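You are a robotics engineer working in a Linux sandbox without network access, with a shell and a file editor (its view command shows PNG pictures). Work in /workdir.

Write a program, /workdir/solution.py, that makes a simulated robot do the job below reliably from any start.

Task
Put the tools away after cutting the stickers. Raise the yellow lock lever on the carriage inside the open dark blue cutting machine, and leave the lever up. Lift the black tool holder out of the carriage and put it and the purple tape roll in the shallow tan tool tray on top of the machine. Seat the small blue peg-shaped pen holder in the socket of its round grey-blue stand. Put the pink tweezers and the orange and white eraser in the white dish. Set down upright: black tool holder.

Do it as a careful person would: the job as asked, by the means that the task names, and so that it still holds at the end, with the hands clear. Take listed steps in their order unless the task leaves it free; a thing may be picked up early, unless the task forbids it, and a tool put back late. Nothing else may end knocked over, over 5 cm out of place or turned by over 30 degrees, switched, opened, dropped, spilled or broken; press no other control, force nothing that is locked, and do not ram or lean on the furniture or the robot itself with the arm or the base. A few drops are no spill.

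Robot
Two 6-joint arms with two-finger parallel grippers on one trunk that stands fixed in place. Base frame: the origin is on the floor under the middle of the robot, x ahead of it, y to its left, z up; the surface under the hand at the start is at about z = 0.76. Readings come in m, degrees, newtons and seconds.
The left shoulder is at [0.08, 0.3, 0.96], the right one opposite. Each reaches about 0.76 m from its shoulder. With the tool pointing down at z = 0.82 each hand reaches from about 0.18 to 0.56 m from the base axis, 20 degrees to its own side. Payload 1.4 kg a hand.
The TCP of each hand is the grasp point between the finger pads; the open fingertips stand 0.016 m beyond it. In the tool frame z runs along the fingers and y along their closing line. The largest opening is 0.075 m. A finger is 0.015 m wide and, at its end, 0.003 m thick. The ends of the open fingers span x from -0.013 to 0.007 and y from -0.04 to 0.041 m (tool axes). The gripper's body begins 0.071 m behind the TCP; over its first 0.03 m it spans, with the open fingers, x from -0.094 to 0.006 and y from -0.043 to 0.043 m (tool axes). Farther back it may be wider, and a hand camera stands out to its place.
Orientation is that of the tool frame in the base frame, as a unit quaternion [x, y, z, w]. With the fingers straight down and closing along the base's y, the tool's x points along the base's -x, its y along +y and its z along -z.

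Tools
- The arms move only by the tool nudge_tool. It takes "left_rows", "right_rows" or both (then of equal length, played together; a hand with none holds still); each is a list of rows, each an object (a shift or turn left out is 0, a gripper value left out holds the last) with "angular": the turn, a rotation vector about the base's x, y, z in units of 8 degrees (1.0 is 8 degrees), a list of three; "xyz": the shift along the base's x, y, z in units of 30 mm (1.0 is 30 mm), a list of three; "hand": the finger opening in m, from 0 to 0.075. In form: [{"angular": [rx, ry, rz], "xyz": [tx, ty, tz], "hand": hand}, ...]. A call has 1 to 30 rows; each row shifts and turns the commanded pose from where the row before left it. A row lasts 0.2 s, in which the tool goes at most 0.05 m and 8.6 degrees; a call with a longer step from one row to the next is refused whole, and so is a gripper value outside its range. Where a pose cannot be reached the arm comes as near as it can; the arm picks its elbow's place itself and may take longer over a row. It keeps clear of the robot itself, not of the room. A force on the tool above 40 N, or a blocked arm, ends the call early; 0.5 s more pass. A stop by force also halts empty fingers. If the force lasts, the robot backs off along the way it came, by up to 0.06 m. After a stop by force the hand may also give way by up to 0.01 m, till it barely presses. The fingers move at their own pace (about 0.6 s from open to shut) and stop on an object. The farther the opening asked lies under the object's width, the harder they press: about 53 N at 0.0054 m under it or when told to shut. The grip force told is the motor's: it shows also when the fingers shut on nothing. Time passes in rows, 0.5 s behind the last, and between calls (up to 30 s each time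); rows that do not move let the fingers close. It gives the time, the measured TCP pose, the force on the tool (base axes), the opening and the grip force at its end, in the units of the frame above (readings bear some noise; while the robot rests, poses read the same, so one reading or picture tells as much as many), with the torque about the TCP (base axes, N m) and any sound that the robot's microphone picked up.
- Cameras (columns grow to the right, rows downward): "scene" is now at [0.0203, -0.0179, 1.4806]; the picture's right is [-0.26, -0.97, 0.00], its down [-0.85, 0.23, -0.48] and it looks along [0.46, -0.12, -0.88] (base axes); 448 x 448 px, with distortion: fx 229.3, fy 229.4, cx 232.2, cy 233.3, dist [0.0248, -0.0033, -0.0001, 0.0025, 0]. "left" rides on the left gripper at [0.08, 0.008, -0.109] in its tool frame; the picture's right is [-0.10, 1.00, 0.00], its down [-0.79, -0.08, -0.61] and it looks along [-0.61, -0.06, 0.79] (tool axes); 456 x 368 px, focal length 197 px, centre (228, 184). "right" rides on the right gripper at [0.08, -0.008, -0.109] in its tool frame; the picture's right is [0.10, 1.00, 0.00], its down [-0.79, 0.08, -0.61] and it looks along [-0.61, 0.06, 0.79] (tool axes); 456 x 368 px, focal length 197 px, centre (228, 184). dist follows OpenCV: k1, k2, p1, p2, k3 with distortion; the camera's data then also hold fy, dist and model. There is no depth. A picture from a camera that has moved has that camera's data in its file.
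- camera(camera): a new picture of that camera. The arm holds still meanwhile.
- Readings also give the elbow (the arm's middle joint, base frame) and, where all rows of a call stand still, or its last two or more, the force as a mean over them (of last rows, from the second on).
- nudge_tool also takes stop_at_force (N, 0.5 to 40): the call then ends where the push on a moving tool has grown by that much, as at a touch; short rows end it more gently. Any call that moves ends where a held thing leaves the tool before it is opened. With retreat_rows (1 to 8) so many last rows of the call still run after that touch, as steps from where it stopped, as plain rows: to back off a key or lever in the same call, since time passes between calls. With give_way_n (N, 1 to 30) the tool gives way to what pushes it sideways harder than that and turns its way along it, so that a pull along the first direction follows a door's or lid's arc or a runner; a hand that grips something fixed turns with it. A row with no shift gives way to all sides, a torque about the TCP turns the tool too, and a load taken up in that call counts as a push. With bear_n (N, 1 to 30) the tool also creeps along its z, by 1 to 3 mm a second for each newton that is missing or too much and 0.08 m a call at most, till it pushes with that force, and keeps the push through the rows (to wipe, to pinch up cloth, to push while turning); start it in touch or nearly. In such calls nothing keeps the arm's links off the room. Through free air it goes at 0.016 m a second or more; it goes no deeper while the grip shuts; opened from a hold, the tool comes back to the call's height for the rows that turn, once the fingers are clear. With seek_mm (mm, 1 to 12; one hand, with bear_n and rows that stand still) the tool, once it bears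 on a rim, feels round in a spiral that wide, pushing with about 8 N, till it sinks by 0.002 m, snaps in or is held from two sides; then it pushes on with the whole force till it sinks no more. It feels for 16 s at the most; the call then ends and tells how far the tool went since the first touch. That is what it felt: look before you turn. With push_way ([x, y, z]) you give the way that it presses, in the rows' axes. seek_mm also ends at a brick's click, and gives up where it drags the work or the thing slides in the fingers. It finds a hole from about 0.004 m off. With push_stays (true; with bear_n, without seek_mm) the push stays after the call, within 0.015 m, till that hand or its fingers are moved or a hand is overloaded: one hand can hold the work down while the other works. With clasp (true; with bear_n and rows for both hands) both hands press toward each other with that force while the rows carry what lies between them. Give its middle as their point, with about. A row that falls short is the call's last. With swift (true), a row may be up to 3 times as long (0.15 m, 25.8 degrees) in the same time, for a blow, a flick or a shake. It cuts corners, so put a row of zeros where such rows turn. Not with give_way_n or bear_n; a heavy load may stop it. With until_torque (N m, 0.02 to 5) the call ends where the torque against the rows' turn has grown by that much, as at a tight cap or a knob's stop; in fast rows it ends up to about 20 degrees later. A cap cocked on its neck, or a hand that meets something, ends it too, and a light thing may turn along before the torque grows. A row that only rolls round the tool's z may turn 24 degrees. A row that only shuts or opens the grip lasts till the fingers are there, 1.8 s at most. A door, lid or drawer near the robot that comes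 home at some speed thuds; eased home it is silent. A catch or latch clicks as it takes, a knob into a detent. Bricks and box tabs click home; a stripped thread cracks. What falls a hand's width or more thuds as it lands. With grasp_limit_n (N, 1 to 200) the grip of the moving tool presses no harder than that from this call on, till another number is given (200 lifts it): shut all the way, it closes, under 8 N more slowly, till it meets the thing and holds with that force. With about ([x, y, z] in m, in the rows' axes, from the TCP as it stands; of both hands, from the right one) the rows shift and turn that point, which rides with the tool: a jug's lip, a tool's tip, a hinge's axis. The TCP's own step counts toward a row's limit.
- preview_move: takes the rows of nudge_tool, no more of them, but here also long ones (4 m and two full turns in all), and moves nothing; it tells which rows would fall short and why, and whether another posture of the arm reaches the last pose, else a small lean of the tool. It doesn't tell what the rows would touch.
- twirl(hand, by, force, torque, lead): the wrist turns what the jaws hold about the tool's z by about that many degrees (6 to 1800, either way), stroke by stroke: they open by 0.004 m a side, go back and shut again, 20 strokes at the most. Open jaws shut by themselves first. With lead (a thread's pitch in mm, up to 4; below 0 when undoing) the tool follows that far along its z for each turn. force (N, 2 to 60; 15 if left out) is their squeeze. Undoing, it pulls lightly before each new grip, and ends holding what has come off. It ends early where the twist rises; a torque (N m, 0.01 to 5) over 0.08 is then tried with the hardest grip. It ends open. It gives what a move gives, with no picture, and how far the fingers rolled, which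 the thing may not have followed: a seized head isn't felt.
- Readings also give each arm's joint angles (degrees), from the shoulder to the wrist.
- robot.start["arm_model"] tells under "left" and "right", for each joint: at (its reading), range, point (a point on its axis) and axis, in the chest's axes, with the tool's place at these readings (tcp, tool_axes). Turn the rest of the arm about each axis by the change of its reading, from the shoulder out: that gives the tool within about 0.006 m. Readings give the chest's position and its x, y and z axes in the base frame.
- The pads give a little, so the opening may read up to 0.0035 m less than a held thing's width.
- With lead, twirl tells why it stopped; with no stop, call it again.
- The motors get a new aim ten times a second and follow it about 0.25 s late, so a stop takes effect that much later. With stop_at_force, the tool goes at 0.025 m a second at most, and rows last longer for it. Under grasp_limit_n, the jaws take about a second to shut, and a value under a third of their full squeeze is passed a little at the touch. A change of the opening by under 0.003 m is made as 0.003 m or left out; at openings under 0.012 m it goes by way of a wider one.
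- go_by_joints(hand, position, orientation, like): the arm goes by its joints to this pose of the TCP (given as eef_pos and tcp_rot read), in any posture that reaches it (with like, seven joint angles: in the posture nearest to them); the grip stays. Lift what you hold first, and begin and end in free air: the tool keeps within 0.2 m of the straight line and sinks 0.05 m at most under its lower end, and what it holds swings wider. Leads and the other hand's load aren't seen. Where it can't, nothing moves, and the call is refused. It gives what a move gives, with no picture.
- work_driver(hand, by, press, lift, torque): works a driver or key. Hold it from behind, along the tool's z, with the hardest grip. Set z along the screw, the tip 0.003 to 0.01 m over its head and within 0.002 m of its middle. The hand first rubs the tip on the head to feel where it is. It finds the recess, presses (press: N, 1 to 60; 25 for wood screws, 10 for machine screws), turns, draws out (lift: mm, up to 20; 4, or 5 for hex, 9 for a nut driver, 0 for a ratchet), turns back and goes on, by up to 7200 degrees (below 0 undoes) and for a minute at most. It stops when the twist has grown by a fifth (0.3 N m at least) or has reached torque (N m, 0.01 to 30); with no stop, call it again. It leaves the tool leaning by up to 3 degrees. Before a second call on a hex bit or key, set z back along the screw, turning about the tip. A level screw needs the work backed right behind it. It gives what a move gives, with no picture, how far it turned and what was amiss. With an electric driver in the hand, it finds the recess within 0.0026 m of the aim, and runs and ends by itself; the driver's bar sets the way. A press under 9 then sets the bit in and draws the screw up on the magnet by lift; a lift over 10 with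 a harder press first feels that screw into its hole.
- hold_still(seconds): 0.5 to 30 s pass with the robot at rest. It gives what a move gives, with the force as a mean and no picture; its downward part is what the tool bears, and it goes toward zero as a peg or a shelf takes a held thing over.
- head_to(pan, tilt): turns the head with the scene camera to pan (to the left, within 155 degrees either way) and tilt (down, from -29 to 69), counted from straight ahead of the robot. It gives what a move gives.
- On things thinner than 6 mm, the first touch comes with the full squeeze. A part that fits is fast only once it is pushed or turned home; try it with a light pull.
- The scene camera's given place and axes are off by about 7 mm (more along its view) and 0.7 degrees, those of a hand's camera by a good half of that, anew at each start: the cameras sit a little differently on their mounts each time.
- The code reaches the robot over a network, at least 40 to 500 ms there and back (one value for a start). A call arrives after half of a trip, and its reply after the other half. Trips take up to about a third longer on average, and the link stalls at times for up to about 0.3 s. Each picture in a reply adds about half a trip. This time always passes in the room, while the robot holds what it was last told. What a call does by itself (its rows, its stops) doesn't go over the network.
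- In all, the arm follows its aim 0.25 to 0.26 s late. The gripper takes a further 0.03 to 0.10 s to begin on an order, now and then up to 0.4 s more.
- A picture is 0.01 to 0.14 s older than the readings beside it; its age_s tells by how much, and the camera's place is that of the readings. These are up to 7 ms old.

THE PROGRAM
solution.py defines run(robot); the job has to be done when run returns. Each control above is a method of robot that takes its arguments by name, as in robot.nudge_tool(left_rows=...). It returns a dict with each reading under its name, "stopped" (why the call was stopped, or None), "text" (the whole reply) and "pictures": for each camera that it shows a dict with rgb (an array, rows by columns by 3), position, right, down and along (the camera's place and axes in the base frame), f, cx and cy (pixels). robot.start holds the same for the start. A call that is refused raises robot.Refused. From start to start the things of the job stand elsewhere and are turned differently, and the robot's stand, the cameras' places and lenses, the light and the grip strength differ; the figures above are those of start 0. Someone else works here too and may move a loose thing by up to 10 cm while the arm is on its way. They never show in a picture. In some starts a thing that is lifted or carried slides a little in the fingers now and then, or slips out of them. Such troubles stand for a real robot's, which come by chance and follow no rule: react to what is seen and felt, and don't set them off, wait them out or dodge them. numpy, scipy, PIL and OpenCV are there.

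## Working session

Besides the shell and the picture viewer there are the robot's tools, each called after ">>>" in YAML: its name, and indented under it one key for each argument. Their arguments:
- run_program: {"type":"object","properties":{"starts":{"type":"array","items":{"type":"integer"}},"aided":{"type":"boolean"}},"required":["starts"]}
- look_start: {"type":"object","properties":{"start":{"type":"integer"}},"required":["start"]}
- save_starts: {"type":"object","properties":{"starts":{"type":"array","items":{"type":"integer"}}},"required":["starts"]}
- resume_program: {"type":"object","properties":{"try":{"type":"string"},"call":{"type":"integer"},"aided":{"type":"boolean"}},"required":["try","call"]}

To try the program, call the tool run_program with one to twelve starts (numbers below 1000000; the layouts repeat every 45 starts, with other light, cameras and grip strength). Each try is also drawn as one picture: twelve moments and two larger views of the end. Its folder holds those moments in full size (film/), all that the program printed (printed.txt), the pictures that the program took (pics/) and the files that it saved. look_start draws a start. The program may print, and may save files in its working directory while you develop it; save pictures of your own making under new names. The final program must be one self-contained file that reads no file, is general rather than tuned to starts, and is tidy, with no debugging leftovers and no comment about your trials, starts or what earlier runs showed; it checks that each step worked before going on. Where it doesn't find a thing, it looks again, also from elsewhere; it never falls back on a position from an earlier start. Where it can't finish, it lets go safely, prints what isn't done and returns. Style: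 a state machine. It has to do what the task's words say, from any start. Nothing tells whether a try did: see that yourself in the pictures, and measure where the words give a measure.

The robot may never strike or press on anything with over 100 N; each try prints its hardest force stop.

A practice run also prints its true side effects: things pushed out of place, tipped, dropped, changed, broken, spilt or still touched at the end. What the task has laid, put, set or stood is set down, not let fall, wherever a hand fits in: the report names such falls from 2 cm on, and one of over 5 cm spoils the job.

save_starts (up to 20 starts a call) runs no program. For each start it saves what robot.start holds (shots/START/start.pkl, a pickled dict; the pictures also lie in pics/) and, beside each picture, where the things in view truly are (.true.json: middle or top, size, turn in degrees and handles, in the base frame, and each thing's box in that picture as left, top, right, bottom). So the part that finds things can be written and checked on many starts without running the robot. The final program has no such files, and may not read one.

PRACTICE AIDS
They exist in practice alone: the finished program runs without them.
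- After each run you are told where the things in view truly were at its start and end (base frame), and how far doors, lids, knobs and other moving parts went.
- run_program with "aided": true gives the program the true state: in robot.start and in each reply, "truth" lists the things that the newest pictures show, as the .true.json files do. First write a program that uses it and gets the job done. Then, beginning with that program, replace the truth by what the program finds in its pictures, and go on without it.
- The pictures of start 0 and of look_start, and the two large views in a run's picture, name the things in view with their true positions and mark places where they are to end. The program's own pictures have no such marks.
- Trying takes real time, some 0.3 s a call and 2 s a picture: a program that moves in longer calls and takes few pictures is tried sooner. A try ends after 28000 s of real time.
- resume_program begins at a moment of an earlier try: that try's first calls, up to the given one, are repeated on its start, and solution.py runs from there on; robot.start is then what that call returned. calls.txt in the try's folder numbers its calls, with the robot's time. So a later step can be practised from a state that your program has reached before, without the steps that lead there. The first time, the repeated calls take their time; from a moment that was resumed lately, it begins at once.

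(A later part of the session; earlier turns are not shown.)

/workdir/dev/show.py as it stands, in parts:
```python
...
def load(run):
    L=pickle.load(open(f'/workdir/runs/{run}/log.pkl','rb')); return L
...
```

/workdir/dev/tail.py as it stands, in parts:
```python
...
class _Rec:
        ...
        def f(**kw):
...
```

>>> run_program:
  starts: [2,12,23,25,26,4]
  aided: true

```text
start 2: the program ran to its end; ended at 435 s after 232 calls; force stops 0; side effects: pen holder is still touched; picture: runs/014_start2/film.png
truly, at the start (base frame, m): washi tape middle [0.334, 0.262, 0.767], turned -43.0 degrees; plotter tool tray top [0.674, 0.179, 0.886], turned -45.0 degrees; holder lock lever middle [0.695, 0.052, 0.84], turned to 0.0 degrees (shut 0.0, open 75.0); contour holder middle [0.685, 0.063, 0.829], turned -45.0 degrees; pen holder middle [0.382, 0.112, 0.772], turned 51.0 degrees; holder stand top [0.453, -0.042, 0.764], turned -45.0 degrees; craft tweezers middle [0.605, -0.303, 0.761], turned -30.0 degrees; sorting dish middle [0.82, -0.322, 0.781], turned -129.0 degrees; data lead middle [0.401, 0.427, 0.763]; paper offcut middle [0.427, 0.428, 0.761], its own corners [[0.41, 0.451, 0.76], [0.414, 0.401, 0.76], [0.444, 0.404, 0.76], [0.439, 0.454, 0.76]], 100% lying open; data lead connector middle [0.278, 0.439, 0.764], turned 162.0 degrees; steel ruler middle [0.468, 0.472, 0.766], turned -129.0 degrees; gift tag middle [0.464, 0.476, 0.761], its own corners [[0.431, 0.492, 0.76], [0.461, 0.44, 0.76], [0.496, 0.46, 0.76], [0.466, 0.512, 0.76]], 100% lying open; data lead connector middle [0.337, 0.491, 0.764], turned 179.0 degrees; tweezer leg middle [0.598, -0.299, 0.765], turned to -0.0 degrees (shut 0.0, open 3.0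); holder stand middle [0.453, -0.042, 0.775], turned -45.0 degrees
truly, at the end (base frame, m): washi tape middle [0.624, 0.22, 0.893], turned 19.0 degrees; plotter tool tray top [0.674, 0.179, 0.886], turned -45.0 degrees; contour holder middle [0.685, 0.064, 0.829], turned -43.0 degrees; pen holder middle [0.446, -0.036, 0.839], turned -54.0 degrees; sorting dish middle [0.82, -0.322, 0.781], turned -129.0 degrees; eraser middle [0.72, -0.436, 0.766], turned 61.0 degrees; holder stand middle [0.453, -0.042, 0.775], turned -45.0 degrees; plotter front cover middle [0.598, -0.038, 0.783], turned to 119.6 degrees (shut 0.0, open 120.0); plotter carriage middle [0.701, 0.078, 0.837], slid to 0.0895 (shut -0.052, open 0.252); tweezer leg middle [0.598, -0.299, 0.765], turned to -0.0 degrees (shut 0.0, open 3.0); craft plotter middle [0.715, 0.079, 0.829], turned -45.0 degrees; plotter control panel middle [0.834, 0.019, 0.911], turned to 12.0 degrees (shut 12.0, open 62.0)
truly, parts that move: holder lock lever turns from 0 (shut) to 75 (open) degrees: 0 at the start, 0 to 0 on the way, 0 at the end; tweezer leg turns from 0 (shut) to 3 (open) degrees: -0 at the start, -0 to -0 on the way, -0 at the end; plotter front cover turns from 0 (shut) to 120 (open) degrees: 119.6 at the start, 119.6 to 119.6 on the way, 119.6 at the end; plotter carriage slides from -52 (shut) to 252 (open) mm: 90 at the start, 89.5 to 90 on the way, 89.5 at the end; feed key slides from 0 (shut) to 2 (open) mm: -0 at the start, -0 to -0 on the way, -0 at the end; plotter control panel turns from 12 (shut) to 62 (open) degrees: 12 at the start, 12 to 12 on the way, 12 at the end; start key slides from 0 (shut) to 2 (open) mm: -0 at the start, -0 to -0 on the way, -0 at the end; home key slides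 from 0 (shut) to 2 (open) mm: -0 at the start, -0 to -0 on the way, -0 at the end
Setback: the right arm can't reach there
Setback: the right arm can't reach there
Setback: the right arm can't reach there
Setback: the right arm can't reach there
Setback: the right arm can't reach there
Setback: the right arm can't reach there
Setback: the stand is not where it was
Setback: the stand is not where it was
Setback: the stand is not where it was
Setback: the stand is not where it was
Setback: the stand is not where it was
Setback: the stand is not where it was
Setback: the stand is not where it was
Setback: the stand is not where it was
Setback: the stand is not where it was
Setback: the stand is not where it was
Setback: the stand is not where it was
Setback: the stand is not where it was
Not done: the lock lever is not up.
Not done: the black tool holder is not in the tray.
Not done: the pen holder is not in its stand.
Not done: the tweezers is not in the dish.
Not done: the eraser is not in the dish.

start 12: the program ran to its end; ended at 404 s after 183 calls; force stops 0; side effects: none; picture: runs/014_start12/film.png
truly, at the start (base frame, m): washi tape middle [0.553, 0.5, 0.767], turned -46.0 degrees; plotter tool tray top [0.803, 0.15, 0.886], turned -90.0 degrees; holder lock lever middle [0.728, 0.046, 0.84], turned to 0.0 degrees (shut 0.0, open 75.0); contour holder middle [0.729, 0.06, 0.829], turned -90.0 degrees; pen holder middle [0.416, 0.201, 0.785], turned -162.0 degrees; holder stand top [0.49, 0.15, 0.764], turned -90.0 degrees; craft tweezers middle [0.457, -0.084, 0.761], turned 103.0 degrees; sorting dish middle [0.49, -0.385, 0.781], turned 164.0 degrees; eraser middle [0.468, -0.243, 0.766], turned -47.0 degrees; holder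 stand middle [0.49, 0.15, 0.775], turned -90.0 degrees; tweezer leg middle [0.459, -0.092, 0.765], turned to -0.0 degrees (shut 0.0, open 3.0); plotter front cover middle [0.596, 0.05, 0.783], turned to 119.6 degrees (shut 0.0, open 120.0); notebook cover middle [0.762, -0.408, 0.772], turned to -0.0 degrees (shut 0.0, open 180.0); flowered notebook middle [0.762, -0.408, 0.765], turned -104.0 degrees; plotter carriage middle [0.751, 0.059, 0.837], slid to 0.09 (shut -0.052, open 0.252)
truly, at the end (base frame, m): washi tape middle [0.79, 0.211, 0.893], turned -36.0 degrees; plotter tool tray top [0.803, 0.15, 0.886], turned -90.0 degrees; contour holder middle [0.73, 0.061, 0.829], turned -91.0 degrees; pen holder middle [0.416, 0.201, 0.785], turned -162.0 degrees; holder stand top [0.49, 0.15, 0.764], turned -90.0 degrees; sorting dish middle [0.49, -0.385, 0.781], turned 164.0 degrees; eraser middle [0.468, -0.243, 0.766], turned -47.0 degrees
truly, parts that move: holder lock lever turns from 0 (shut) to 75 (open) degrees: 0 at the start, 0 to 0 on the way, 0 at the end; tweezer leg turns from 0 (shut) to 3 (open) degrees: -0 at the start, -0 to -0 on the way, -0 at the end; plotter front cover turns from 0 (shut) to 120 (open) degrees: 119.6 at the start, 119.6 to 119.6 on the way, 119.6 at the end; notebook cover turns from 0 (shut) to 180 (open) degrees: -0 at the start, -0 to -0 on the way, -0 at the end; plotter carriage slides from -52 (shut) to 252 (open) mm: 90 at the start, 89.6 to 90 on the way, 89.6 at the end; plotter control panel turns from 12 (shut) to 62 (open) degrees: 12 at the start, 12 to 12 on the way, 12 at the end; power key slides from 0 (shut) to 2 (open) mm: -0 at the start, -0 to -0 on the way, -0 at the end
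Setback: the left arm can't reach there
Setback: the left arm can't reach there
Setback: the left arm can't reach there
Setback: the left arm can't reach there
Setback: the left arm can't reach there
Setback: the left arm can't reach there
Setback: the left arm can't reach there
Setback: there is no way to take the tape roll
Setback: there is no way to take the tape roll
Setback: there is no way to take the tape roll
Setback: the left arm can't reach there
Setback: the left arm can't reach there
Setback: the left arm can't reach there
Setback: the left arm can't reach there
Setback: the left arm can't reach there
Setback: the left arm can't reach there
Setback: the left arm can't reach there
Setback: the left arm can't reach there
Not done: the lock lever is not up.
Not done: the black tool holder is not in the tray.
Not done: the tape roll is not in the tray.
Not done: the pen holder is not in its stand.
Not done: the tweezers is not in the dish.
Not done: the eraser is not in the dish.

start 23: the program ran to its end; ended at 228 s after 95 calls; force stops 0; side effects: none; picture: runs/014_start23/film.png
truly, at the start (base frame, m): washi tape middle [0.495, 0.249, 0.767], turned -162.0 degrees; plotter tool tray top [0.703, 0.05, 0.886], turned -90.0 degrees; holder lock lever middle [0.628, -0.054, 0.84], turned to 0.0 degrees (shut 0.0, open 75.0); contour holder middle [0.629, -0.04, 0.829], turned -90.0 degrees; pen holder middle [0.299, 0.172, 0.772], turned -68.0 degrees; holder stand top [0.39, 0.05, 0.764], turned -90.0 degrees; craft tweezers middle [0.34, -0.079, 0.761], turned -73.0 degrees; sorting dish middle [0.449, -0.406, 0.781], turned 179.0 degrees; eraser middle [0.335, -0.357, 0.766], turned 52.0 degrees; tweezer leg middle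 [0.337, -0.072, 0.765], turned to -0.0 degrees (shut 0.0, open 3.0); holder stand middle [0.39, 0.05, 0.775], turned -90.0 degrees; plotter front cover middle [0.496, -0.05, 0.783], turned to 119.6 degrees (shut 0.0, open 120.0); feed key middle [0.671, -0.148, 0.91], slid to -0.0 (shut 0.0, open 0.002); data lead connector middle [0.607, 0.514, 0.764], turned 117.0 degrees; plotter control panel middle [0.703, -0.176, 0.911], turned to 12.0 degrees (shut 12.0, open 62.0); data lead middle [0.685, 0.419, 0.763]
truly, at the end (base frame, m): washi tape middle [0.702, 0.019, 0.893], turned -150.0 degrees; plotter tool tray top [0.703, 0.05, 0.886], turned -90.0 degrees; holder lock lever middle [0.638, -0.072, 0.84], turned to 75.0 degrees (shut 0.0, open 75.0); contour holder middle [0.701, 0.108, 0.911], turned -89.0 degrees; pen holder middle [0.299, 0.172, 0.772], turned -68.0 degrees; holder stand top [0.39, 0.05, 0.764], turned -90.0 degrees; sorting dish middle [0.449, -0.406, 0.781], turned 179.0 degrees; eraser middle [0.335, -0.357, 0.766], turned 52.0 degrees
truly, parts that move: holder lock lever turns from 0 (shut) to 75 (open) degrees: 0 at the start, 0 to 75 on the way, 75 at the end; tweezer leg turns from 0 (shut) to 3 (open) degrees: -0 at the start, -0 to -0 on the way, -0 at the end; plotter front cover turns from 0 (shut) to 120 (open) degrees: 119.6 at the start, 119.6 to 119.6 on the way, 119.6 at the end; feed key slides from 0 (shut) to 2 (open) mm: -0 at the start, -0 to -0 on the way, -0 at the end; plotter control panel turns from 12 (shut) to 62 (open) degrees: 12 at the start, 12 to 12 on the way, 12 at the end; notebook cover turns from 0 (shut) to 180 (open) degrees: -0 at the start, -0 to -0 on the way, -0 at the end; plotter carriage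 slides from -52 (shut) to 252 (open) mm: 90 at the start, 90 to 94.9 on the way, 94.6 at the end; power key slides from 0 (shut) to 2 (open) mm: -0 at the start, -0 to -0 on the way, -0 at the end
Setback: there is no way to take the pen holder
Setback: there is no way to take the pen holder
Setback: there is no way to take the pen holder
Setback: the left arm can't reach there
Setback: the left arm can't reach there
Setback: the left arm can't reach there
Setback: the left arm can't reach there
Setback: the left arm can't reach there
Setback: the left arm can't reach there
Setback: the left arm can't reach there
Setback: the left arm can't reach there
Setback: the left arm can't reach there
Not done: the pen holder is not in its stand.
Not done: the tweezers is not in the dish.
Not done: the eraser is not in the dish.

start 25: the program ran to its end; ended at 240 s after 148 calls; force stops 0; side effects: none; picture: runs/014_start25/film.png
truly, at the start (base frame, m): washi tape middle [0.117, 0.67, 0.767], turned -44.0 degrees; holder lock lever middle [0.553, 0.547, 0.84], turned to 0.0 degrees (shut 0.0, open 75.0); contour holder middle [0.544, 0.558, 0.829], turned -45.0 degrees; pen holder middle [0.193, 0.596, 0.785], turned 50.0 degrees; holder stand top [0.311, 0.453, 0.764], turned -45.0 degrees; craft tweezers middle [0.485, 0.152, 0.761], turned 89.0 degrees; sorting dish middle [0.69, 0.156, 0.781], turned -42.0 degrees; eraser middle [0.656, 0.008, 0.766], turned -102.0 degrees; plotter front cover middle [0.457, 0.457, 0.783], turned to 119.6 degrees (shut 0.0, open 120.0); holder stand middle [0.311, 0.453, 0.775], turned -45.0 degrees; tweezer leg middle [0.485, 0.145, 0.765], turned to -0.0 degrees (shut 0.0, open 3.0); plotter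 carriage middle [0.56, 0.573, 0.837], slid to 0.09 (shut -0.052, open 0.252); feed key middle [0.65, 0.511, 0.91], slid to -0.0 (shut 0.0, open 0.002); start key middle [0.68, 0.481, 0.91], slid to -0.0 (shut 0.0, open 0.002); home key middle [0.71, 0.452, 0.91], slid to -0.0 (shut 0.0, open 0.002); craft plotter middle [0.574, 0.574, 0.829], turned -45.0 degrees
truly, at the end (base frame, m): plotter tool tray top [0.532, 0.674, 0.886], turned -45.0 degrees; holder lock lever middle [0.578, 0.536, 0.84], turned to 75.0 degrees (shut 0.0, open 75.0); contour holder middle [0.577, 0.63, 0.911], turned -85.0 degrees; holder stand top [0.311, 0.453, 0.764], turned -45.0 degrees; craft tweezers middle [0.485, 0.152, 0.761], turned 89.0 degrees; sorting dish middle [0.69, 0.156, 0.781], turned -42.0 degrees
truly, parts that move: holder lock lever turns from 0 (shut) to 75 (open) degrees: 0 at the start, 0 to 75 on the way, 75 at the end; plotter front cover turns from 0 (shut) to 120 (open) degrees: 119.6 at the start, 119.6 to 119.6 on the way, 119.6 at the end; tweezer leg turns from 0 (shut) to 3 (open) degrees: -0 at the start, -0 to -0 on the way, -0 at the end; plotter carriage slides from -52 (shut) to 252 (open) mm: 90 at the start, 90 to 101.8 on the way, 101.8 at the end; feed key slides from 0 (shut) to 2 (open) mm: -0 at the start, -0 to -0 on the way, -0 at the end; start key slides from 0 (shut) to 2 (open) mm: -0 at the start, -0 to -0 on the way, -0 at the end; home key slides from 0 (shut) to 2 (open) mm: -0 at the start, -0 to -0 on the way, -0 at the end; plotter control panel turns from 12 (shut) to 62 (open) degrees: 12 at the start, 12 to 12 on the way, 12 at the end
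Setback: the tape roll can't be found
Setback: the tape roll can't be found
Setback: the tape roll can't be found
Setback: the tape roll can't be found
Setback: the tape roll can't be found
Setback: the tape roll can't be found
Setback: there is no way to take the pen holder
Setback: the left arm can't reach there
Setback: the left arm can't reach there
Setback: the left arm can't reach there
Setback: the left arm can't reach there
Setback: the left arm can't reach there
Setback: the left arm can't reach there
Setback: the left arm can't reach there
Setback: the left arm can't reach there
Setback: the left arm can't reach there
Setback: the left arm can't reach there
Setback: the left arm can't reach there
Not done: the tape roll is not in the tray.
Not done: the pen holder is not in its stand.
Not done: the tweezers is not in the dish.
Not done: the eraser is not in the dish.

start 26: the program ran to its end; ended at 614 s after 268 calls; force stops 0; side effects: eraser is still touched; picture: runs/014_start26/film.png
truly, at the start (base frame, m): washi tape middle [0.267, 0.241, 0.767], turned 14.0 degrees; plotter tool tray top [0.603, 0.32, 0.886], turned -45.0 degrees; contour holder middle [0.615, 0.204, 0.829], turned -45.0 degrees; pen holder middle [0.247, 0.067, 0.785], turned 177.0 degrees; holder stand top [0.382, 0.099, 0.764], turned -45.0 degrees; sorting dish middle [0.798, -0.185, 0.781], turned 54.0 degrees; eraser middle [0.709, -0.351, 0.766], turned 17.0 degrees; holder stand middle [0.382, 0.099, 0.775], turned -45.0 degrees; tweezer leg middle [0.537, -0.147, 0.765], turned to -0.0 degrees (shut 0.0, open 3.0); plotter carriage middle [0.631, 0.219, 0.837], slid to 0.09 (shut -0.052, open 0.252); plotter front cover middle [0.528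, 0.103, 0.783], turned to 119.6 degrees (shut 0.0, open 120.0); craft plotter middle [0.644, 0.22, 0.829], turned -45.0 degrees; data lead middle [0.33, 0.569, 0.763]; steel ruler middle [0.397, 0.613, 0.766], turned -129.0 degrees; plotter control panel middle [0.763, 0.16, 0.911], turned to 12.0 degrees (shut 12.0, open 62.0); start key middle [0.751, 0.128, 0.91], slid to -0.0 (shut 0.0, open 0.002)
truly, at the end (base frame, m): washi tape middle [0.62, 0.298, 0.893], turned 73.0 degrees; plotter tool tray top [0.603, 0.32, 0.886], turned -45.0 degrees; holder lock lever middle [0.641, 0.19, 0.84], turned to 75.0 degrees (shut 0.0, open 75.0); contour holder middle [0.561, 0.361, 0.911], turned -114.0 degrees; pen holder middle [0.383, 0.101, 0.789], turned 117.0 degrees; holder stand top [0.383, 0.1, 0.764], turned -44.0 degrees; sorting dish middle [0.8, -0.184, 0.781], turned 55.0 degrees; eraser middle [0.712, -0.201, 1.026], turned 16.0 degrees; data lead connector middle [0.208, 0.581, 0.764], turned 162.0 degrees; data lead connector middle [0.266, 0.632, 0.764], turned 179.0 degrees; blank card middle [0.071, 0.728, 0.761], its own corners [[-0.036, 0.707, 0.76], [0.056, 0.62, 0.76], [0.178, 0.75, 0.76], [0.085, 0.837, 0.76]], 100% lying open; data lead middle [0.33, 0.569, 0.763]; home key middle [0.78, 0.098, 0.91], slid to -0.0 (shut 0.0, open 0.002); steel ruler middle [0.397, 0.613, 0.766], turned -129.0 degrees; gift tag middle [0.393, 0.617, 0.761], its own corners [[0.361, 0.634, 0.76], [0.39, 0.581, 0.76], [0.425, 0.601, 0.76], [0.395, 0.653, 0.76]], 100% lying open; start key middle [0.751, 0.128, 0.91], slid to -0.0 (shut 0.0, open 0.002)
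truly, parts that move: tweezer leg turns from 0 (shut) to 3 (open) degrees: -0 at the start, -0 to -0 on the way, -0 at the end; plotter carriage slides from -52 (shut) to 252 (open) mm: 90 at the start, 90 to 91.3 on the way, 91.3 at the end; plotter front cover turns from 0 (shut) to 120 (open) degrees: 119.6 at the start, 119.6 to 119.6 on the way, 119.6 at the end; plotter control panel turns from 12 (shut) to 62 (open) degrees: 12 at the start, 12 to 12 on the way, 12 at the end; start key slides from 0 (shut) to 2 (open) mm: -0 at the start, -0 to -0 on the way, -0 at the end; holder lock lever turns from 0 (shut) to 75 (open) degrees: 0 at the start, 0 to 75 on the way, 75 at the end; feed key slides from 0 (shut) to 2 (open) mm: -0 at the start, -0 to -0 on the way, -0 at the end; power key slides from 0 (shut) to 2 (open) mm: -0 at the start, -0 to -0 on the way, -0 at the end
Setback: the lock lever can't be seen
Setback: the black tool holder is not in the tray
Setback: the black tool holder is not where it was
Setback: the black tool holder is not where it was
Setback: the black tool holder is not where it was
Setback: the black tool holder is not where it was
Setback: the black tool holder is not where it was
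Setback: the tweezers is not in the dish
Setback: the tweezers is not where it was
Setback: the tweezers is not where it was
Setback: the tweezers is not where it was
Setback: the tweezers is not where it was
Setback: the tweezers is not where it was
Setback: the eraser can't be set down from this grip
Setback: the eraser can't be set down from this grip
Setback: the eraser can't be set down from this grip
Setback: the eraser can't be set down from this grip
Setback: the eraser can't be set down from this grip
Setback: the eraser can't be set down from this grip
Setback: the eraser can't be set down from this grip
Setback: the eraser can't be set down from this grip
Setback: the eraser can't be set down from this grip
Setback: the right arm can't reach there
Setback: the right arm can't reach there
Setback: the right arm can't reach there
Not done: the black tool holder is not in the tray.
Not done: the tweezers is not in the dish.
Not done: the eraser is not in the dish.

start 4: the program ran to its end; ended at 689 s after 340 calls; force stops 0; side effects: none; picture: runs/014_start4/film.png
truly, at the start (base frame, m): washi tape middle [0.422, 0.251, 0.767], turned -163.0 degrees; plotter tool tray top [0.703, 0.05, 0.886], turned -90.0 degrees; holder lock lever middle [0.628, -0.054, 0.84], turned to 0.0 degrees (shut 0.0, open 75.0); contour holder middle [0.629, -0.04, 0.829], turned -90.0 degrees; pen holder middle [0.292, 0.211, 0.785], turned -35.0 degrees; holder stand top [0.39, 0.05, 0.764], turned -90.0 degrees; craft tweezers middle [0.417, -0.292, 0.761], turned -9.0 degrees; sorting dish middle [0.455, -0.408, 0.781], turned 176.0 degrees; eraser middle [0.269, -0.457, 0.766], turned 80.0 degrees; tweezer leg middle [0.409, -0.291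, 0.765], turned to -0.0 degrees (shut 0.0, open 3.0); holder stand middle [0.39, 0.05, 0.775], turned -90.0 degrees; plotter front cover middle [0.496, -0.05, 0.783], turned to 119.6 degrees (shut 0.0, open 120.0); feed key middle [0.671, -0.148, 0.91], slid to -0.0 (shut 0.0, open 0.002); data lead connector middle [0.607, 0.514, 0.764], turned 117.0 degrees; plotter control panel middle [0.703, -0.176, 0.911], turned to 12.0 degrees (shut 12.0, open 62.0); data lead middle [0.685, 0.419, 0.763]
truly, at the end (base frame, m): washi tape middle [0.705, 0.019, 0.893], turned -144.0 degrees; plotter tool tray top [0.703, 0.05, 0.886], turned -90.0 degrees; holder lock lever middle [0.638, -0.074, 0.84], turned to 75.0 degrees (shut 0.0, open 75.0); contour holder middle [0.702, 0.107, 0.911], turned -85.0 degrees; pen holder middle [0.392, 0.048, 0.789], turned -6.0 degrees; holder stand top [0.392, 0.049, 0.764], turned -90.0 degrees; craft tweezers middle [0.438, -0.429, 0.793], turned 30.0 degrees; sorting dish middle [0.455, -0.408, 0.781], turned 176.0 degrees; eraser middle [0.27, -0.457, 0.766], turned 80.0 degrees; tweezer leg middle [0.432, -0.432, 0.799], turned to -0.0 degrees (shut 0.0, open 3.0)
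truly, parts that move: holder lock lever turns from 0 (shut) to 75 (open) degrees: 0 at the start, 0 to 75 on the way, 75 at the end; tweezer leg turns from 0 (shut) to 3 (open) degrees: -0 at the start, -0 to 0.1 on the way, -0 at the end; plotter front cover turns from 0 (shut) to 120 (open) degrees: 119.6 at the start, 119.6 to 119.6 on the way, 119.6 at the end; feed key slides from 0 (shut) to 2 (open) mm: -0 at the start, -0 to -0 on the way, -0 at the end; plotter control panel turns from 12 (shut) to 62 (open) degrees: 12 at the start, 12 to 12 on the way, 12 at the end; notebook cover turns from 0 (shut) to 180 (open) degrees: -0 at the start, -0 to -0 on the way, -0 at the end; plotter carriage slides from -52 (shut) to 252 (open) mm: 90 at the start, 90 to 96.3 on the way, 96.3 at the end; power key slides from 0 (shut) to 2 (open) mm: -0 at the start, -0 to -0 on the way, -0 at the end
Setback: the black tool holder is not in the tray
Setback: the black tool holder is not where it was
Setback: the black tool holder is not where it was
Setback: the black tool holder is not where it was
Setback: the black tool holder is not where it was
Setback: the black tool holder is not where it was
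Setback: the eraser is not in the fingers
Setback: the eraser is not in the fingers
Setback: the eraser is not in the fingers
Setback: the eraser is not in the fingers
Setback: the eraser is not in the fingers
Setback: the eraser is not in the fingers
Not done: the black tool holder is not in the tray.
Not done: the eraser is not in the dish.
```

```bash
cd /workdir; for r in 2 12; do echo "#### $r"; grep -v "  look\|  sink" runs/014_start$r/out.txt | head -24 | cut -c1-150; done
```

```text
#### 2
  0    0 == prepare None
  8   24 == survey None
 10   26   saw dish 0.89 [-177 -361  781] hd 0  
 10   26   saw stand 0.83 [-238  100  775] hd 0  
 10   26   saw tape roll 0.95 [-107  398  768] hd 0  
 10   26   saw eraser 0.77 [-332 -365  766] hd 36  
 10   26   saw tweezers 0.65 [-316 -187  763] hd -76  
 10   26   saw pen holder 0.89 [-179  258  772] hd 105 LYING 
 10   26 == choose None
 10   26 == unlock lever
 12   36   travelled -15/46 [-173.9   56.6 1000. ] [-0.2 -0.6  0.2  1.7 -0.2  4.1]
 14   39   travelled -20/58 [-82.8  14.6 903.5] [-0.1  0.   0.  -0.2 -0.8  1.6]
 18   46   carriage 0.64 25 0.2358122376675021
 18   46 lever angle 0
 20   48   carriage 0.71 24 0.45531840585731687
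 25   53   carriage 0.57 20 -0.2671177999230389
 28   56 SETBACK the right arm can't reach there
 28   56 == recover lever
 29   58 == survey lever
 33   70   saw dish 0.87 [-177 -362  781] hd 0  err [ 0.6 -4.6]
 33   70   saw stand 0.83 [-240  101  775] hd 0  err [-1.5  1.1]
 33   70   saw tape roll 0.97 [-106  398  768] hd 0  err [ 1.6 -0.6]
 33   70   saw eraser 0.72 [-329 -368  766] hd 12  err [ 0.1 -0.3]
 33   70   saw tweezers 0.65 [-320 -175  763] hd -74  err [-4.  17.8]
#### 12
  0    0 == prepare None
  8   26 == survey None
 10   27   saw dish 0.96 [-241 -437  780] hd 0  
 10   27   saw stand 0.88 [-237  101  775] hd 0  
 10   27   saw tape roll 0.85 [-174  450  768] hd 0  
 10   27   saw eraser 0.64 [-261 -294  766] hd -45  
 10   27   saw tweezers 0.78 [-274 -135  763] hd 104  
 10   27   saw pen holder 0.72 [-314  152  785] hd 0  
 10   27 == choose None
 10   27 == unlock lever
 12   38   travelled -15/46 [-173.9   56.6 1000. ] [ 0.1 -0.2  0.2  0.7  0.5  1.2]
 14   42   travelled -20/55 [-82.3  14.5 904.2] [-0.5 -1.2 -0.   3.1 -0.   7.7]
 18   50   carriage 0.58 21 0.21792154811883233
 18   50 lever angle 0
 20   53   carriage 0.28 7 0.21792154811883233
 23   60 SETBACK the left arm can't reach there
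 23   60 == recover lever
 24   62 == survey lever
 28   73   saw dish 0.96 [-239 -437  780] hd 0  err [-0.5 -1.6]
 28   73   saw stand 0.87 [-237  102  775] hd 0  err [2.2 2.4]
 28   73   saw tape roll 0.84 [-175  451  768] hd 0  err [1.1 0.7]
 28   73   saw eraser 0.56 [-260 -293  766] hd -42  err [ 1.4 -0.3]
 28   73   saw tweezers 0.78 [-273 -143  763] hd 102  err [-0.5 -9.2]
 28   73   saw pen holder 0.78 [-295  161  772] hd -156 LYING err [18.3 10.4]
```

```bash
cd /workdir; f(){ grep -v "  look\|  sink" runs/014_start$1/out.txt | awk '/== survey/{sv=1} /== (choose)/{sv=0} !(sv&&/saw/)' | cut -c1-140; }; echo "#### 23"; f 23 | sed -n 8,62p; grep "pen holder" runs/014_start23/out.txt | grep saw | head -5
```

```text
#### 23
 18   53 lever angle 0
 20   57   carriage 0.67 22 -0.3199102323228329
 22   59   carriage 0.59 20 -0.34897310877303744
 23   65   heard : click
 25   68   carriage 0.68 23 -4.5673091959369545
 25   68 lever angle 75
 25   68 == choose lever
 25   68 == approach black tool holder
 25   68 plan left -0/58
 25   68 == extract black tool holder
 26   72   travelled -0/58 [-54.    5.4 871.4] [ 0.2  0.1 -0.4 -0.2 -1.2 -0.1]
 28   74   carriage 0.71 27 -6.220147339162653
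 30   77   carriage 0.61 19 -5.682437759484187
 38   91   closing [ 0.2  0.3 -0.  -0.8  0.3 -1.7]
 39   92   closed 16.5 [ 0.1  0.3 -0.1 -0.7  0.1 -1.4]
 40   96   lifted [ 0.5  0.8 -0.1 -0.4  0.5 17.2]
 41  101 == carry black tool holder
 42  105   travelled -0/58 [ 54.3 162.1 968.4] [ 0.3  0.5  0.   0.4  1.3 -7.8]
 43  105   load err [-0.5  0.5 -2.9] tilt est 0.6 true 0 w 16.5
 43  105   in hand 1.00 35 [ 0.   7.5  0.  -0.2  0.  -2. ]
 43  105 == set_down black tool holder
 45  108   load err [-1.8 -1.5 -3.8] tilt est 1.4 true 1 w 16.5
 45  108   in hand 0.89 31 [-0.   7.5 -0.   0.   0.  -2. ]
 51  121 == check black tool holder
 52  125   travelled -30/46 [ -85.2  248.9 1032.8] [-0.1 -0.5 -0.   1.  -0.5  2.3]
 54  127   holder match 0.64 14 [10.1 -5.   1.5]
 54  127 placed black tool holder True
 54  127 == survey black tool holder
 58  138 == choose black tool holder
 58  138 == approach tape roll
 58  138 plan left -30/47
 59  149   travelled -30/22 [-185.  330.  930.] [-0.2 -0.2  0.1  1.5  0.1 -0.2]
 60  149   saw tape roll 0.93 [-133  298  768] hd 0  err [ 0.7 -1.2]
 61  153   travelled -30/47 [-151.4  302.9  837.5] [ 0.   0.2  0.1  0.2  0.1 -0.4]
 63  154   saw tape roll 0.96 [-133  298  768] hd 0  err [ 1. -1.]
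 63  154 == grasp tape roll
 65  158   saw tape roll 0.97 [-135  299  768] hd 0  err [-1.3 -0.1]
 70  168   closing [-0.2 -0.4 -0.2  1.6  0.3 -3.6]
 71  170   closed 44.6 [-0.4 -0.7 -0.4  3.5 -0.1 -3.6]
 72  173 == carry tape roll
 74  184   travelled -20/59 [ 55.5  76.5 941.4] [ 0.5  0.5 -0.  -1.1 -0.5 -6.3]
 75  184   load err [ 1.  -1.1  0.6] tilt est 11.3 true 10 w 44.3
 75  184 == set_down tape roll
 83  200 == check tape roll
 84  204   travelled -30/46 [ -82.4  158.3 1015.2] [ 0.2 -0.4 -0.1 -0.2  1.2  1.8]
 85  204   holder match 0.71 20 [ 9.6 -2.3  1.3]
 85  204 placed black tool holder True
 85  204 placed tape roll True
 85  204 == survey tape roll
 89  216 == choose tape roll
 89  216 == approach pen holder
 89  216 SETBACK there is no way to take the pen holder
 89  216 == recover pen holder
 90  220 == survey pen holder
 92  221 == choose pen holder
 10   30   saw pen holder 0.87 [-329  220  775] hd -174 LYING 
 58  138   saw pen holder 0.86 [-329  221  775] hd 180 LYING err [ 0.6 -1.5]
 89  216   saw pen holder 0.90 [-330  221  775] hd 178 LYING err [-0.3 -0.8]
 92  221   saw pen holder 0.90 [-330  222  775] hd 172 LYING err [-0.3  0.1]
 95  227   saw pen holder 0.86 [-329  221  775] hd 180 LYING err [ 0.7 -1.3]
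```

```bash
cd /workdir; nproc; cat > dev/f.sh <<'EOF'
# usage: f.sh RUN from_call to_call [extra grep -v pattern]
grep -v "${4:-  look\|  sink}" /workdir/runs/$1/out.txt | awk -v a=$2 -v b=$3 '/== survey/{sv=1} /== (choose)/{sv=0} !(sv&&/saw/) && $1>=a && $1<=b' | grep -v "== choose\|== survey" | sed 's/  */ /g' | cut -c1-130
EOF
chmod +x dev/f.sh; echo "#### 23"; dev/f.sh 014_start23 92 95 | head -12;  echo "#### 25"; sed -n 1,22p runs/014_start25/out.txt | cut -c1-100; dev/f.sh 014_start25 20 60 | head -30; dev/f.sh 014_start25 140 148 | head -12
```

```text
2
#### 23
 92 221 == approach pen holder
 92 221 SETBACK there is no way to take the pen holder
 92 221 == recover pen holder
 95 227 == approach pen holder
 95 227 SETBACK there is no way to take the pen holder
 95 227 == recover pen holder
 95 227 SETBACK the left arm can't reach there
 95 227 == recover pen holder
 95 227 SETBACK the left arm can't reach there
 95 227 == recover pen holder
 95 227 SETBACK the left arm can't reach there
 95 227 == recover pen holder
#### 25
  0    0 == prepare None
  9   28 == survey None
 11   29   saw dish 0.97 [-180 -379  780] hd 0  err [ 1.8 -1.3]
 11   29   saw stand 0.90 [-235  101  775] hd 0  err [4.1 0.7]
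 11   29   not seen tape roll (np.float64(0.47368421052631576), array([-0.2,  0.3,  0.8]))
 11   29   saw eraser 0.66 [-310 -457  766] hd -147  err [0.7 0.9]
 11   29   saw tweezers 0.75 [-328 -233  763] hd 44  err [1.3 2.6]
 11   29   saw pen holder 0.74 [-221  284  785] hd 0  err [ 0.4 -0.9]
 13   32   saw dish 0.96 [-182 -379  780] hd 0  err [-0.5 -1. ]
 13   32   saw stand 0.87 [-237  100  775] hd 0  err [2.6 0. ]
 13   32   not seen tape roll (np.float64(0.4375), array([-0.2,  0.3,  0.8]))
 13   32   saw eraser 0.74 [-307 -457  766] hd -147  err [2.9 1.6]
 13   32   saw tweezers 0.69 [-329 -233  763] hd 45  err [0.8 2.3]
 13   32   saw pen holder 0.75 [-199  298  772] hd -142 LYING err [23.1 13.1]
 15   34   saw dish 0.96 [-180 -379  780] hd 0  err [ 1.9 -1.3]
 15   34   saw stand 0.93 [-237   99  775] hd 0  err [ 2.1 -1.6]
 15   34   not seen tape roll (np.float64(0.3673469387755102), array([-0.2,  0.3,  0.8]))
 15   34   saw eraser 0.75 [-309 -456  766] hd -148  err [1.  2.4]
 15   34   saw tweezers 0.77 [-327 -233  763] hd 44  err [2.  2.4]
 15   34   saw pen holder 0.85 [-215  298  772] hd -36 LYING err [ 6.6 13.4]
 17   37   saw dish 0.96 [-180 -378  780] hd 0  err [ 1.1 -0.6]
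 17   37   saw stand 0.93 [-238  101  775] hd 0  err [1.6 0.2]
 21 48 travelled -15/34 [ -58. 25.5 1000. ] [-0. -0. 0.5 0.5 0.4 0.4]
 23 54 travelled -20/55 [-82.3 14.5 904.2] [ 0.1 0.1 -0.2 -0.7 -0.3 -0.9]
 27 61 carriage 0.61 23 2.338493661888712
 27 61 lever angle 0
 29 64 carriage 0.62 21 2.124604045893841
 34 69 carriage 0.67 22 1.2996797237919098
 38 77 heard : click
 40 80 carriage 0.54 19 -6.590818211235116
 40 80 lever angle 70
 40 80 == approach black tool holder
 40 80 plan left -0/52
 40 80 == extract black tool holder
 41 82 travelled -0/52 [-53.5 3.4 872.4] [-0.1 -0.5 -0.1 0.8 -1.3 2.5]
 43 84 carriage 0.61 23 -8.861972730964212
 45 86 carriage 0.48 14 -8.861972730964212
 50 93 closing [-0.1 -0. -0.1 0. -1.3 1.3]
 51 94 closed 16.5 [ 0. -0.1 0.5 0.3 0.3 1.5]
 52 97 lifted [-0.2 0.2 -0.2 -0.6 -0.2 21.9]
 53 101 == carry black tool holder
 54 106 travelled -40/52 [ 56.6 46.8 969.4] [ 0.2 0.2 0.1 -0.8 0. 0.8]
 55 106 load err [-0.1 1.2 3.7] tilt est 0.3 true 1 w 16.5
 55 106 in hand 0.41 17 [ 0.1 -5.8 -0. 3.7 0.6 3. ]
 55 106 == set_down black tool holder
 57 108 load err [0.9 0.4 2.2] tilt est 0.2 true 1 w 16.5
 57 108 in hand 0.82 28 [-0. 4.3 0. -1.9 0.3 3.1]
140 229 not seen tape roll (np.float64(0.4485981308411215), array([-0.2, 0.3, 0.8]))
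142 231 not seen tape roll (np.float64(0.3010752688172043), array([0.1, 0.2, 0.9]))
144 234 not seen tape roll (np.float64(0.4948453608247423), array([-0.2, 0.3, 0.8]))
146 236 not seen tape roll (np.float64(0.33863115693012596), array([-0.2, 0.4, 0.8]))
148 239 not seen dish (np.float64(0.5154483798040693), array([-0.4, 0.3, 0.8]))
148 239 not seen tape roll None
148 239 not seen eraser None
148 239 not seen pen holder None
148 239 == approach pen holder
148 239 SETBACK there is no way to take the pen holder
148 239 == recover pen holder
148 239 SETBACK the left arm can't reach there
```

```bash
cd /workdir; echo "#### 26"; dev/f.sh 014_start26 10 75 | grep -v "travelled\|== \|load err\|in hand"| head -30; echo ...; dev/f.sh 014_start26 165 262 | grep -v "== recover" | head -64
```

```text
#### 26
 18 44 carriage 0.62 23 1.1279288902252234
 18 44 lever angle None
 18 44 SETBACK the lock lever can't be seen
 32 78 carriage 0.64 25 0.8460755358734163
 32 78 lever angle 0
 34 80 carriage 0.59 20 0.8411055734581337
 37 83 carriage 0.56 19 0.625022987009214
 41 90 heard : click
 43 93 carriage 0.57 21 0.7090566360999914
 43 93 lever angle 75
 43 93 plan left -0/52
 46 98 carriage 0.63 22 0.07368993801725571
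 48 100 carriage 0.63 19 0.08159681784644031
 54 107 closing [-0.2 -0.1 0. 0.2 -0.5 0.4]
 55 108 closed 16.5 [-0.2 -0.1 0. 0.3 -0.4 0.4]
 56 111 lifted [ 0.4 0.3 0. 0.5 0.8 22.6]
 74 145 holder match 0.57 16 [-0.7 0.3 -0.1]
 74 145 placed black tool holder False
 74 145 SETBACK the black tool holder is not in the tray
...
166 358 == set_down pen holder
171 366 == check pen holder
172 368 travelled -0/34 [-297.6 99.3 930. ] [-0.1 -0.4 -0.1 0.7 -0.5 0.2]
174 370 not seen stand (np.float64(0.82), array([-0.2, 0.1, 0.8]))
174 370 placed pen holder True
178 382 == approach tweezers
178 382 plan right -15/47
180 395 travelled -0/34 [-371.2 -181. 930. ] [ 0.1 0. 0.1 0.1 1. -2.2]
181 395 saw tweezers 0.80 [-297 -186 763] hd -17 err [13.6 -3.8]
181 395 plan right -17/44
182 401 travelled -17/44 [-309.1 -180.3 836.9] [-0. -0.2 0.4 0.1 0.6 0.6]
184 402 saw tweezers 0.68 [-306 -184 763] hd -17 err [ 4. -1.7]
184 402 == grasp tweezers
186 404 saw tweezers 0.74 [-301 -188 763] hd -17 err [ 9.1 -5.3]
191 412 closing [-0.1 -0.2 0.1 0.7 0.5 -3.8]
192 413 closed 8.9 [-0.1 -0.2 0.1 0.8 0.3 -3.7]
193 416 == carry tweezers
194 421 travelled -20/68 [-177.5 -371.7 881.5] [-0. -0.1 0.4 1.4 1.6 1. ]
195 421 load err [ 1.8 -4.2 1.5] tilt est 24.1 true 23 w 8.9
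195 421 saw dish 0.77 [-146 -401 780] hd 0 err [-0.6 -5.9]
195 421 == set_down tweezers
203 435 == check tweezers
204 438 travelled -30/46 [-317.3 -290.4 936.6] [ 0.1 -0.1 0.3 0.9 1.5 -0.9]
206 440 placed tweezers False
206 440 SETBACK the tweezers is not in the dish
210 450 not seen tweezers None
210 450 == approach tweezers
210 450 plan right -20/65
211 460 travelled -30/46 [-317.3 -290.4 936.6] [ 0. 0. 0.3 1.9 0.3 -1.1]
212 460 not seen tweezers None
212 460 SETBACK the tweezers is not where it was
216 471 not seen tweezers None
216 471 == approach tweezers
216 471 plan right -20/65
217 481 travelled -30/46 [-317.3 -290.4 936.6] [ 0. -0.1 0.4 0.4 0.6 -0.3]
218 481 not seen tweezers None
218 481 SETBACK the tweezers is not where it was
222 491 not seen tweezers None
222 491 == approach tweezers
222 491 plan right -20/65
223 503 travelled -30/46 [-317.3 -290.4 936.6] [ 0.1 0.2 0.4 -1.4 2.3 -0. ]
224 503 not seen tweezers (np.float64(0.3489917293931791), array([ 0.1, -0.5, 0.8]))
224 503 SETBACK the tweezers is not where it was
228 513 not seen tweezers None
228 513 == approach tweezers
228 513 plan right -20/65
229 524 travelled -30/46 [-317.3 -290.4 936.6] [-0.4 -0. 0.1 1.1 1.4 1.1]
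230 524 not seen tweezers None
230 524 SETBACK the tweezers is not where it was
234 534 not seen tweezers None
234 534 == approach tweezers
234 534 plan right -20/65
235 544 travelled -30/46 [-317.3 -290.4 936.6] [ 0.3 0.4 0.2 -1. 1. -3.9]
236 544 not seen tweezers None
236 544 SETBACK the tweezers is not where it was
240 554 not seen tweezers None
240 554 == approach eraser
240 554 plan right -13/50
241 563 travelled -30/34 [-442.4 -396.3 930. ] [-0.3 0.2 0.1 -0.3 0.4 -0.3]
242 563 saw eraser 0.68 [-319 -454 766] hd -29 err [ 6.8 -4.1]
242 563 plan right -29/41
243 570 travelled -29/41 [-347.5 -433.3 838.2] [-0.2 -0.3 -0.1 -0.5 -0.5 2.4]
245 571 saw eraser 0.68 [-319 -453 766] hd -26 err [ 7.1 -3.2]
245 571 == grasp eraser
```

```bash
cd /workdir; python dev/show.py 014_start26 0 18 195 206 210 245 242; python - <<'EOF'
import pickle
L=pickle.load(open('/workdir/runs/014_start26/log.pkl','rb'))
for i in range(190,262):
    n,kw,o=L[i]
    for t in (o.get('truth') or []) if isinstance(o,dict) else []:
        if t['name'] in('craft tweezers',) : print(i,t['name'],t.get('centre'),t.get('tilt'))
EOF
dev/f.sh 014_start26 245 256 | head -20
```

```text
190 craft tweezers [0.531, -0.151, 0.761] 0
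191 craft tweezers [0.531, -0.151, 0.761] 0
192 craft tweezers [0.531, -0.152, 0.761] 0
193 craft tweezers [0.521, -0.155, 0.804] 0
194 craft tweezers [0.761, -0.184, 0.869] 23
195 craft tweezers [0.761, -0.184, 0.869] 23
196 craft tweezers [0.771, -0.184, 0.825] 23
197 craft tweezers [0.771, -0.184, 0.815] 23
198 craft tweezers [0.771, -0.184, 0.815] 23
199 craft tweezers [0.773, -0.184, 0.815] 23
200 craft tweezers [0.773, -0.184, 0.815] 23
201 craft tweezers [0.773, -0.202, 0.797] 153
202 craft tweezers [0.773, -0.202, 0.797] 153
203 craft tweezers [0.773, -0.202, 0.797] 153
204 craft tweezers [0.773, -0.202, 0.797] 153
205 craft tweezers [0.773, -0.202, 0.797] 153
245 craft tweezers [0.773, -0.202, 0.797] 153
246 craft tweezers [0.773, -0.202, 0.797] 153
247 craft tweezers [0.773, -0.202, 0.797] 153
248 craft tweezers [0.773, -0.202, 0.797] 153
249 craft tweezers [0.773, -0.202, 0.797] 153
250 craft tweezers [0.773, -0.202, 0.797] 153
251 craft tweezers [0.773, -0.202, 0.797] 153
252 craft tweezers [0.773, -0.202, 0.797] 153
253 craft tweezers [0.773, -0.202, 0.797] 153
254 craft tweezers [0.773, -0.202, 0.797] 153
255 craft tweezers [0.773, -0.202, 0.797] 153
256 craft tweezers [0.773, -0.202, 0.797] 153
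257 craft tweezers [0.773, -0.202, 0.797] 153
258 craft tweezers [0.773, -0.202, 0.797] 153
259 craft tweezers [0.773, -0.202, 0.797] 153
260 craft tweezers [0.773, -0.202, 0.797] 153
261 craft tweezers [0.773, -0.202, 0.797] 153
245 571 saw eraser 0.68 [-319 -453 766] hd -26 err [ 7.1 -3.2]
245 571 == grasp eraser
247 573 saw eraser 0.59 [-317 -458 766] hd -29 err [ 9. -8.3]
256 586 closing [-0.1 -0.1 -0. -0.1 0.5 -2.4]
```

View /workdir/view/a.png

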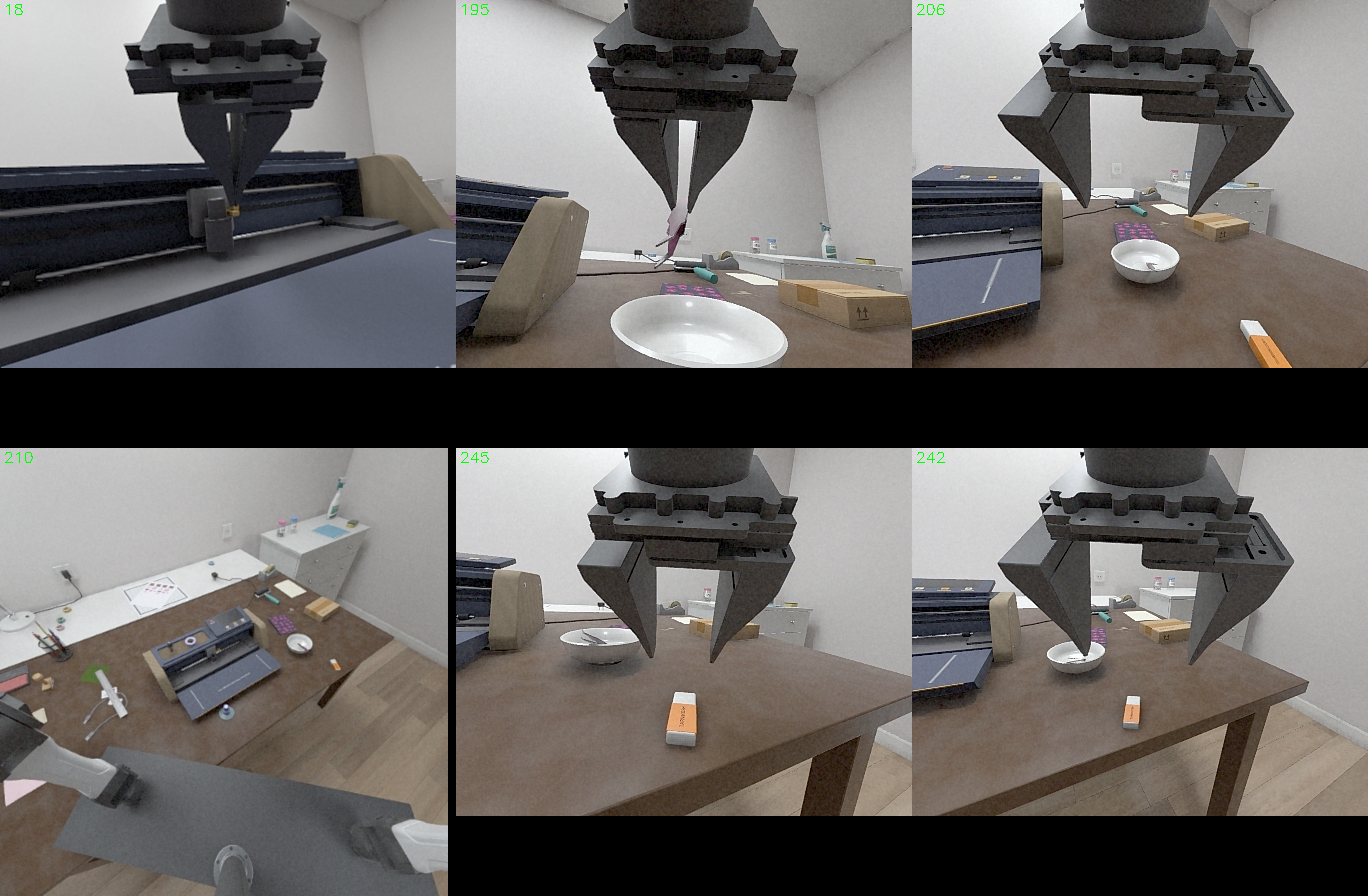

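```bash
cd /workdir; dev/f.sh 014_start4 50 60 | grep -i "match\|placed"; n=$(grep -m1 "approach eraser" runs/014_start4/out.txt | awk '{print $1}'); dev/f.sh 014_start4 $n $((n+20)) xxxx | head -40;  grep "look" runs/014_start26/out.txt | awk '$1>178' | cut -c1-100 | head -24
```

```text
216 423 == approach eraser
216 423 plan right -92/23
217 429 travelled 15/22 [-418. -424.3 930. ] [-0.2 0. -0.1 0.6 0.6 0.2]
218 429 look right True 0.88 43 [ 0.1 0.2 0. -0.9 0.7 -0.8]
218 429 saw eraser 0.86 [-360 -406 766] hd 80 err [0.1 1.4]
220 439 travelled -101/23 [-369.8 -399.1 839. ] [ 0.4 0.5 -0.2 -0.3 0.6 -0.7]
222 440 look right False 0.00 0 [0. 0. 0. 0. 0. 0.]
222 440 saw eraser 0.81 [-362 -418 766] hd 76 err [ -1.7 -10.6]
222 440 plan right -104/23
223 444 travelled -104/23 [-371.2 -410.7 839. ] [-0.1 -0.1 -0. 1.1 0.2 0.1]
225 445 look right False 0.00 0 [0. 0. 0. 0. 0. 0.]
225 445 saw eraser 0.81 [-363 -418 766] hd 81 err [ -3.4 -11. ]
225 445 == grasp eraser
227 447 look right False 0.00 0 [0. 0. 0. 0. 0. 0.]
227 447 saw eraser 0.80 [-363 -419 766] hd 78 err [ -2.6 -12.2]
230 453 sink [ 0.1 0.5 0.3 -2.4 1.9 0.8]
231 454 sink [ 0.3 0.4 0.1 -2.6 1.5 3.6]
231 454 closing [ 0.3 0.4 0.1 -2.6 1.5 -1.4]
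232 460 closed 36.6 [-0. -0.2 -0.2 -0.4 0.2 -1.6]
232 460 SETBACK the eraser is not in the fingers
232 460 == recover eraser
233 460 look right False 0.00 0 [0. 0. 0. 0. 0. 0.]
181  395   look right True 0.99 135 [ 0.3 -0.8 -0.1  0.4 -1.3  3.1]
184  402   look right False 0.62 91 [0. 0. 0. 0. 0. 0.]
186  404   look right False 0.62 83 [0. 0. 0. 0. 0. 0.]
195  421   look right False 0.95 37 [0. 0. 0. 0. 0. 0.]
206  440   look right True 1.00 116 [ 0.1 -0.5  0.   2.1 -0.   2.5]
212  460   look right True 1.00 116 [ 0.  -0.1  0.  -0.1 -0.2  0.2]
218  481   look right True 1.00 114 [ 0.  -0.1 -0.   0.1  0.   0.1]
224  503   look right True 1.00 115 [ 0.   0.  -0.  -0.2 -0.  -0.3]
230  524   look right True 1.00 115 [ 0.1 -0.1  0.1  0.2  0.4  0. ]
236  544   look right True 1.00 113 [-0.  -0.  -0.   0.  -0.2  0.1]
242  563   look right True 0.98 65 [ 0.1 -0.5 -0.1  1.2 -0.1  1.6]
245  571   look right False 0.68 17 [0. 0. 0. 0. 0. 0.]
247  573   look right False 0.69 22 [0. 0. 0. 0. 0. 0.]
260  596   look right False 0.76 16 [0. 0. 0. 0. 0. 0.]
```

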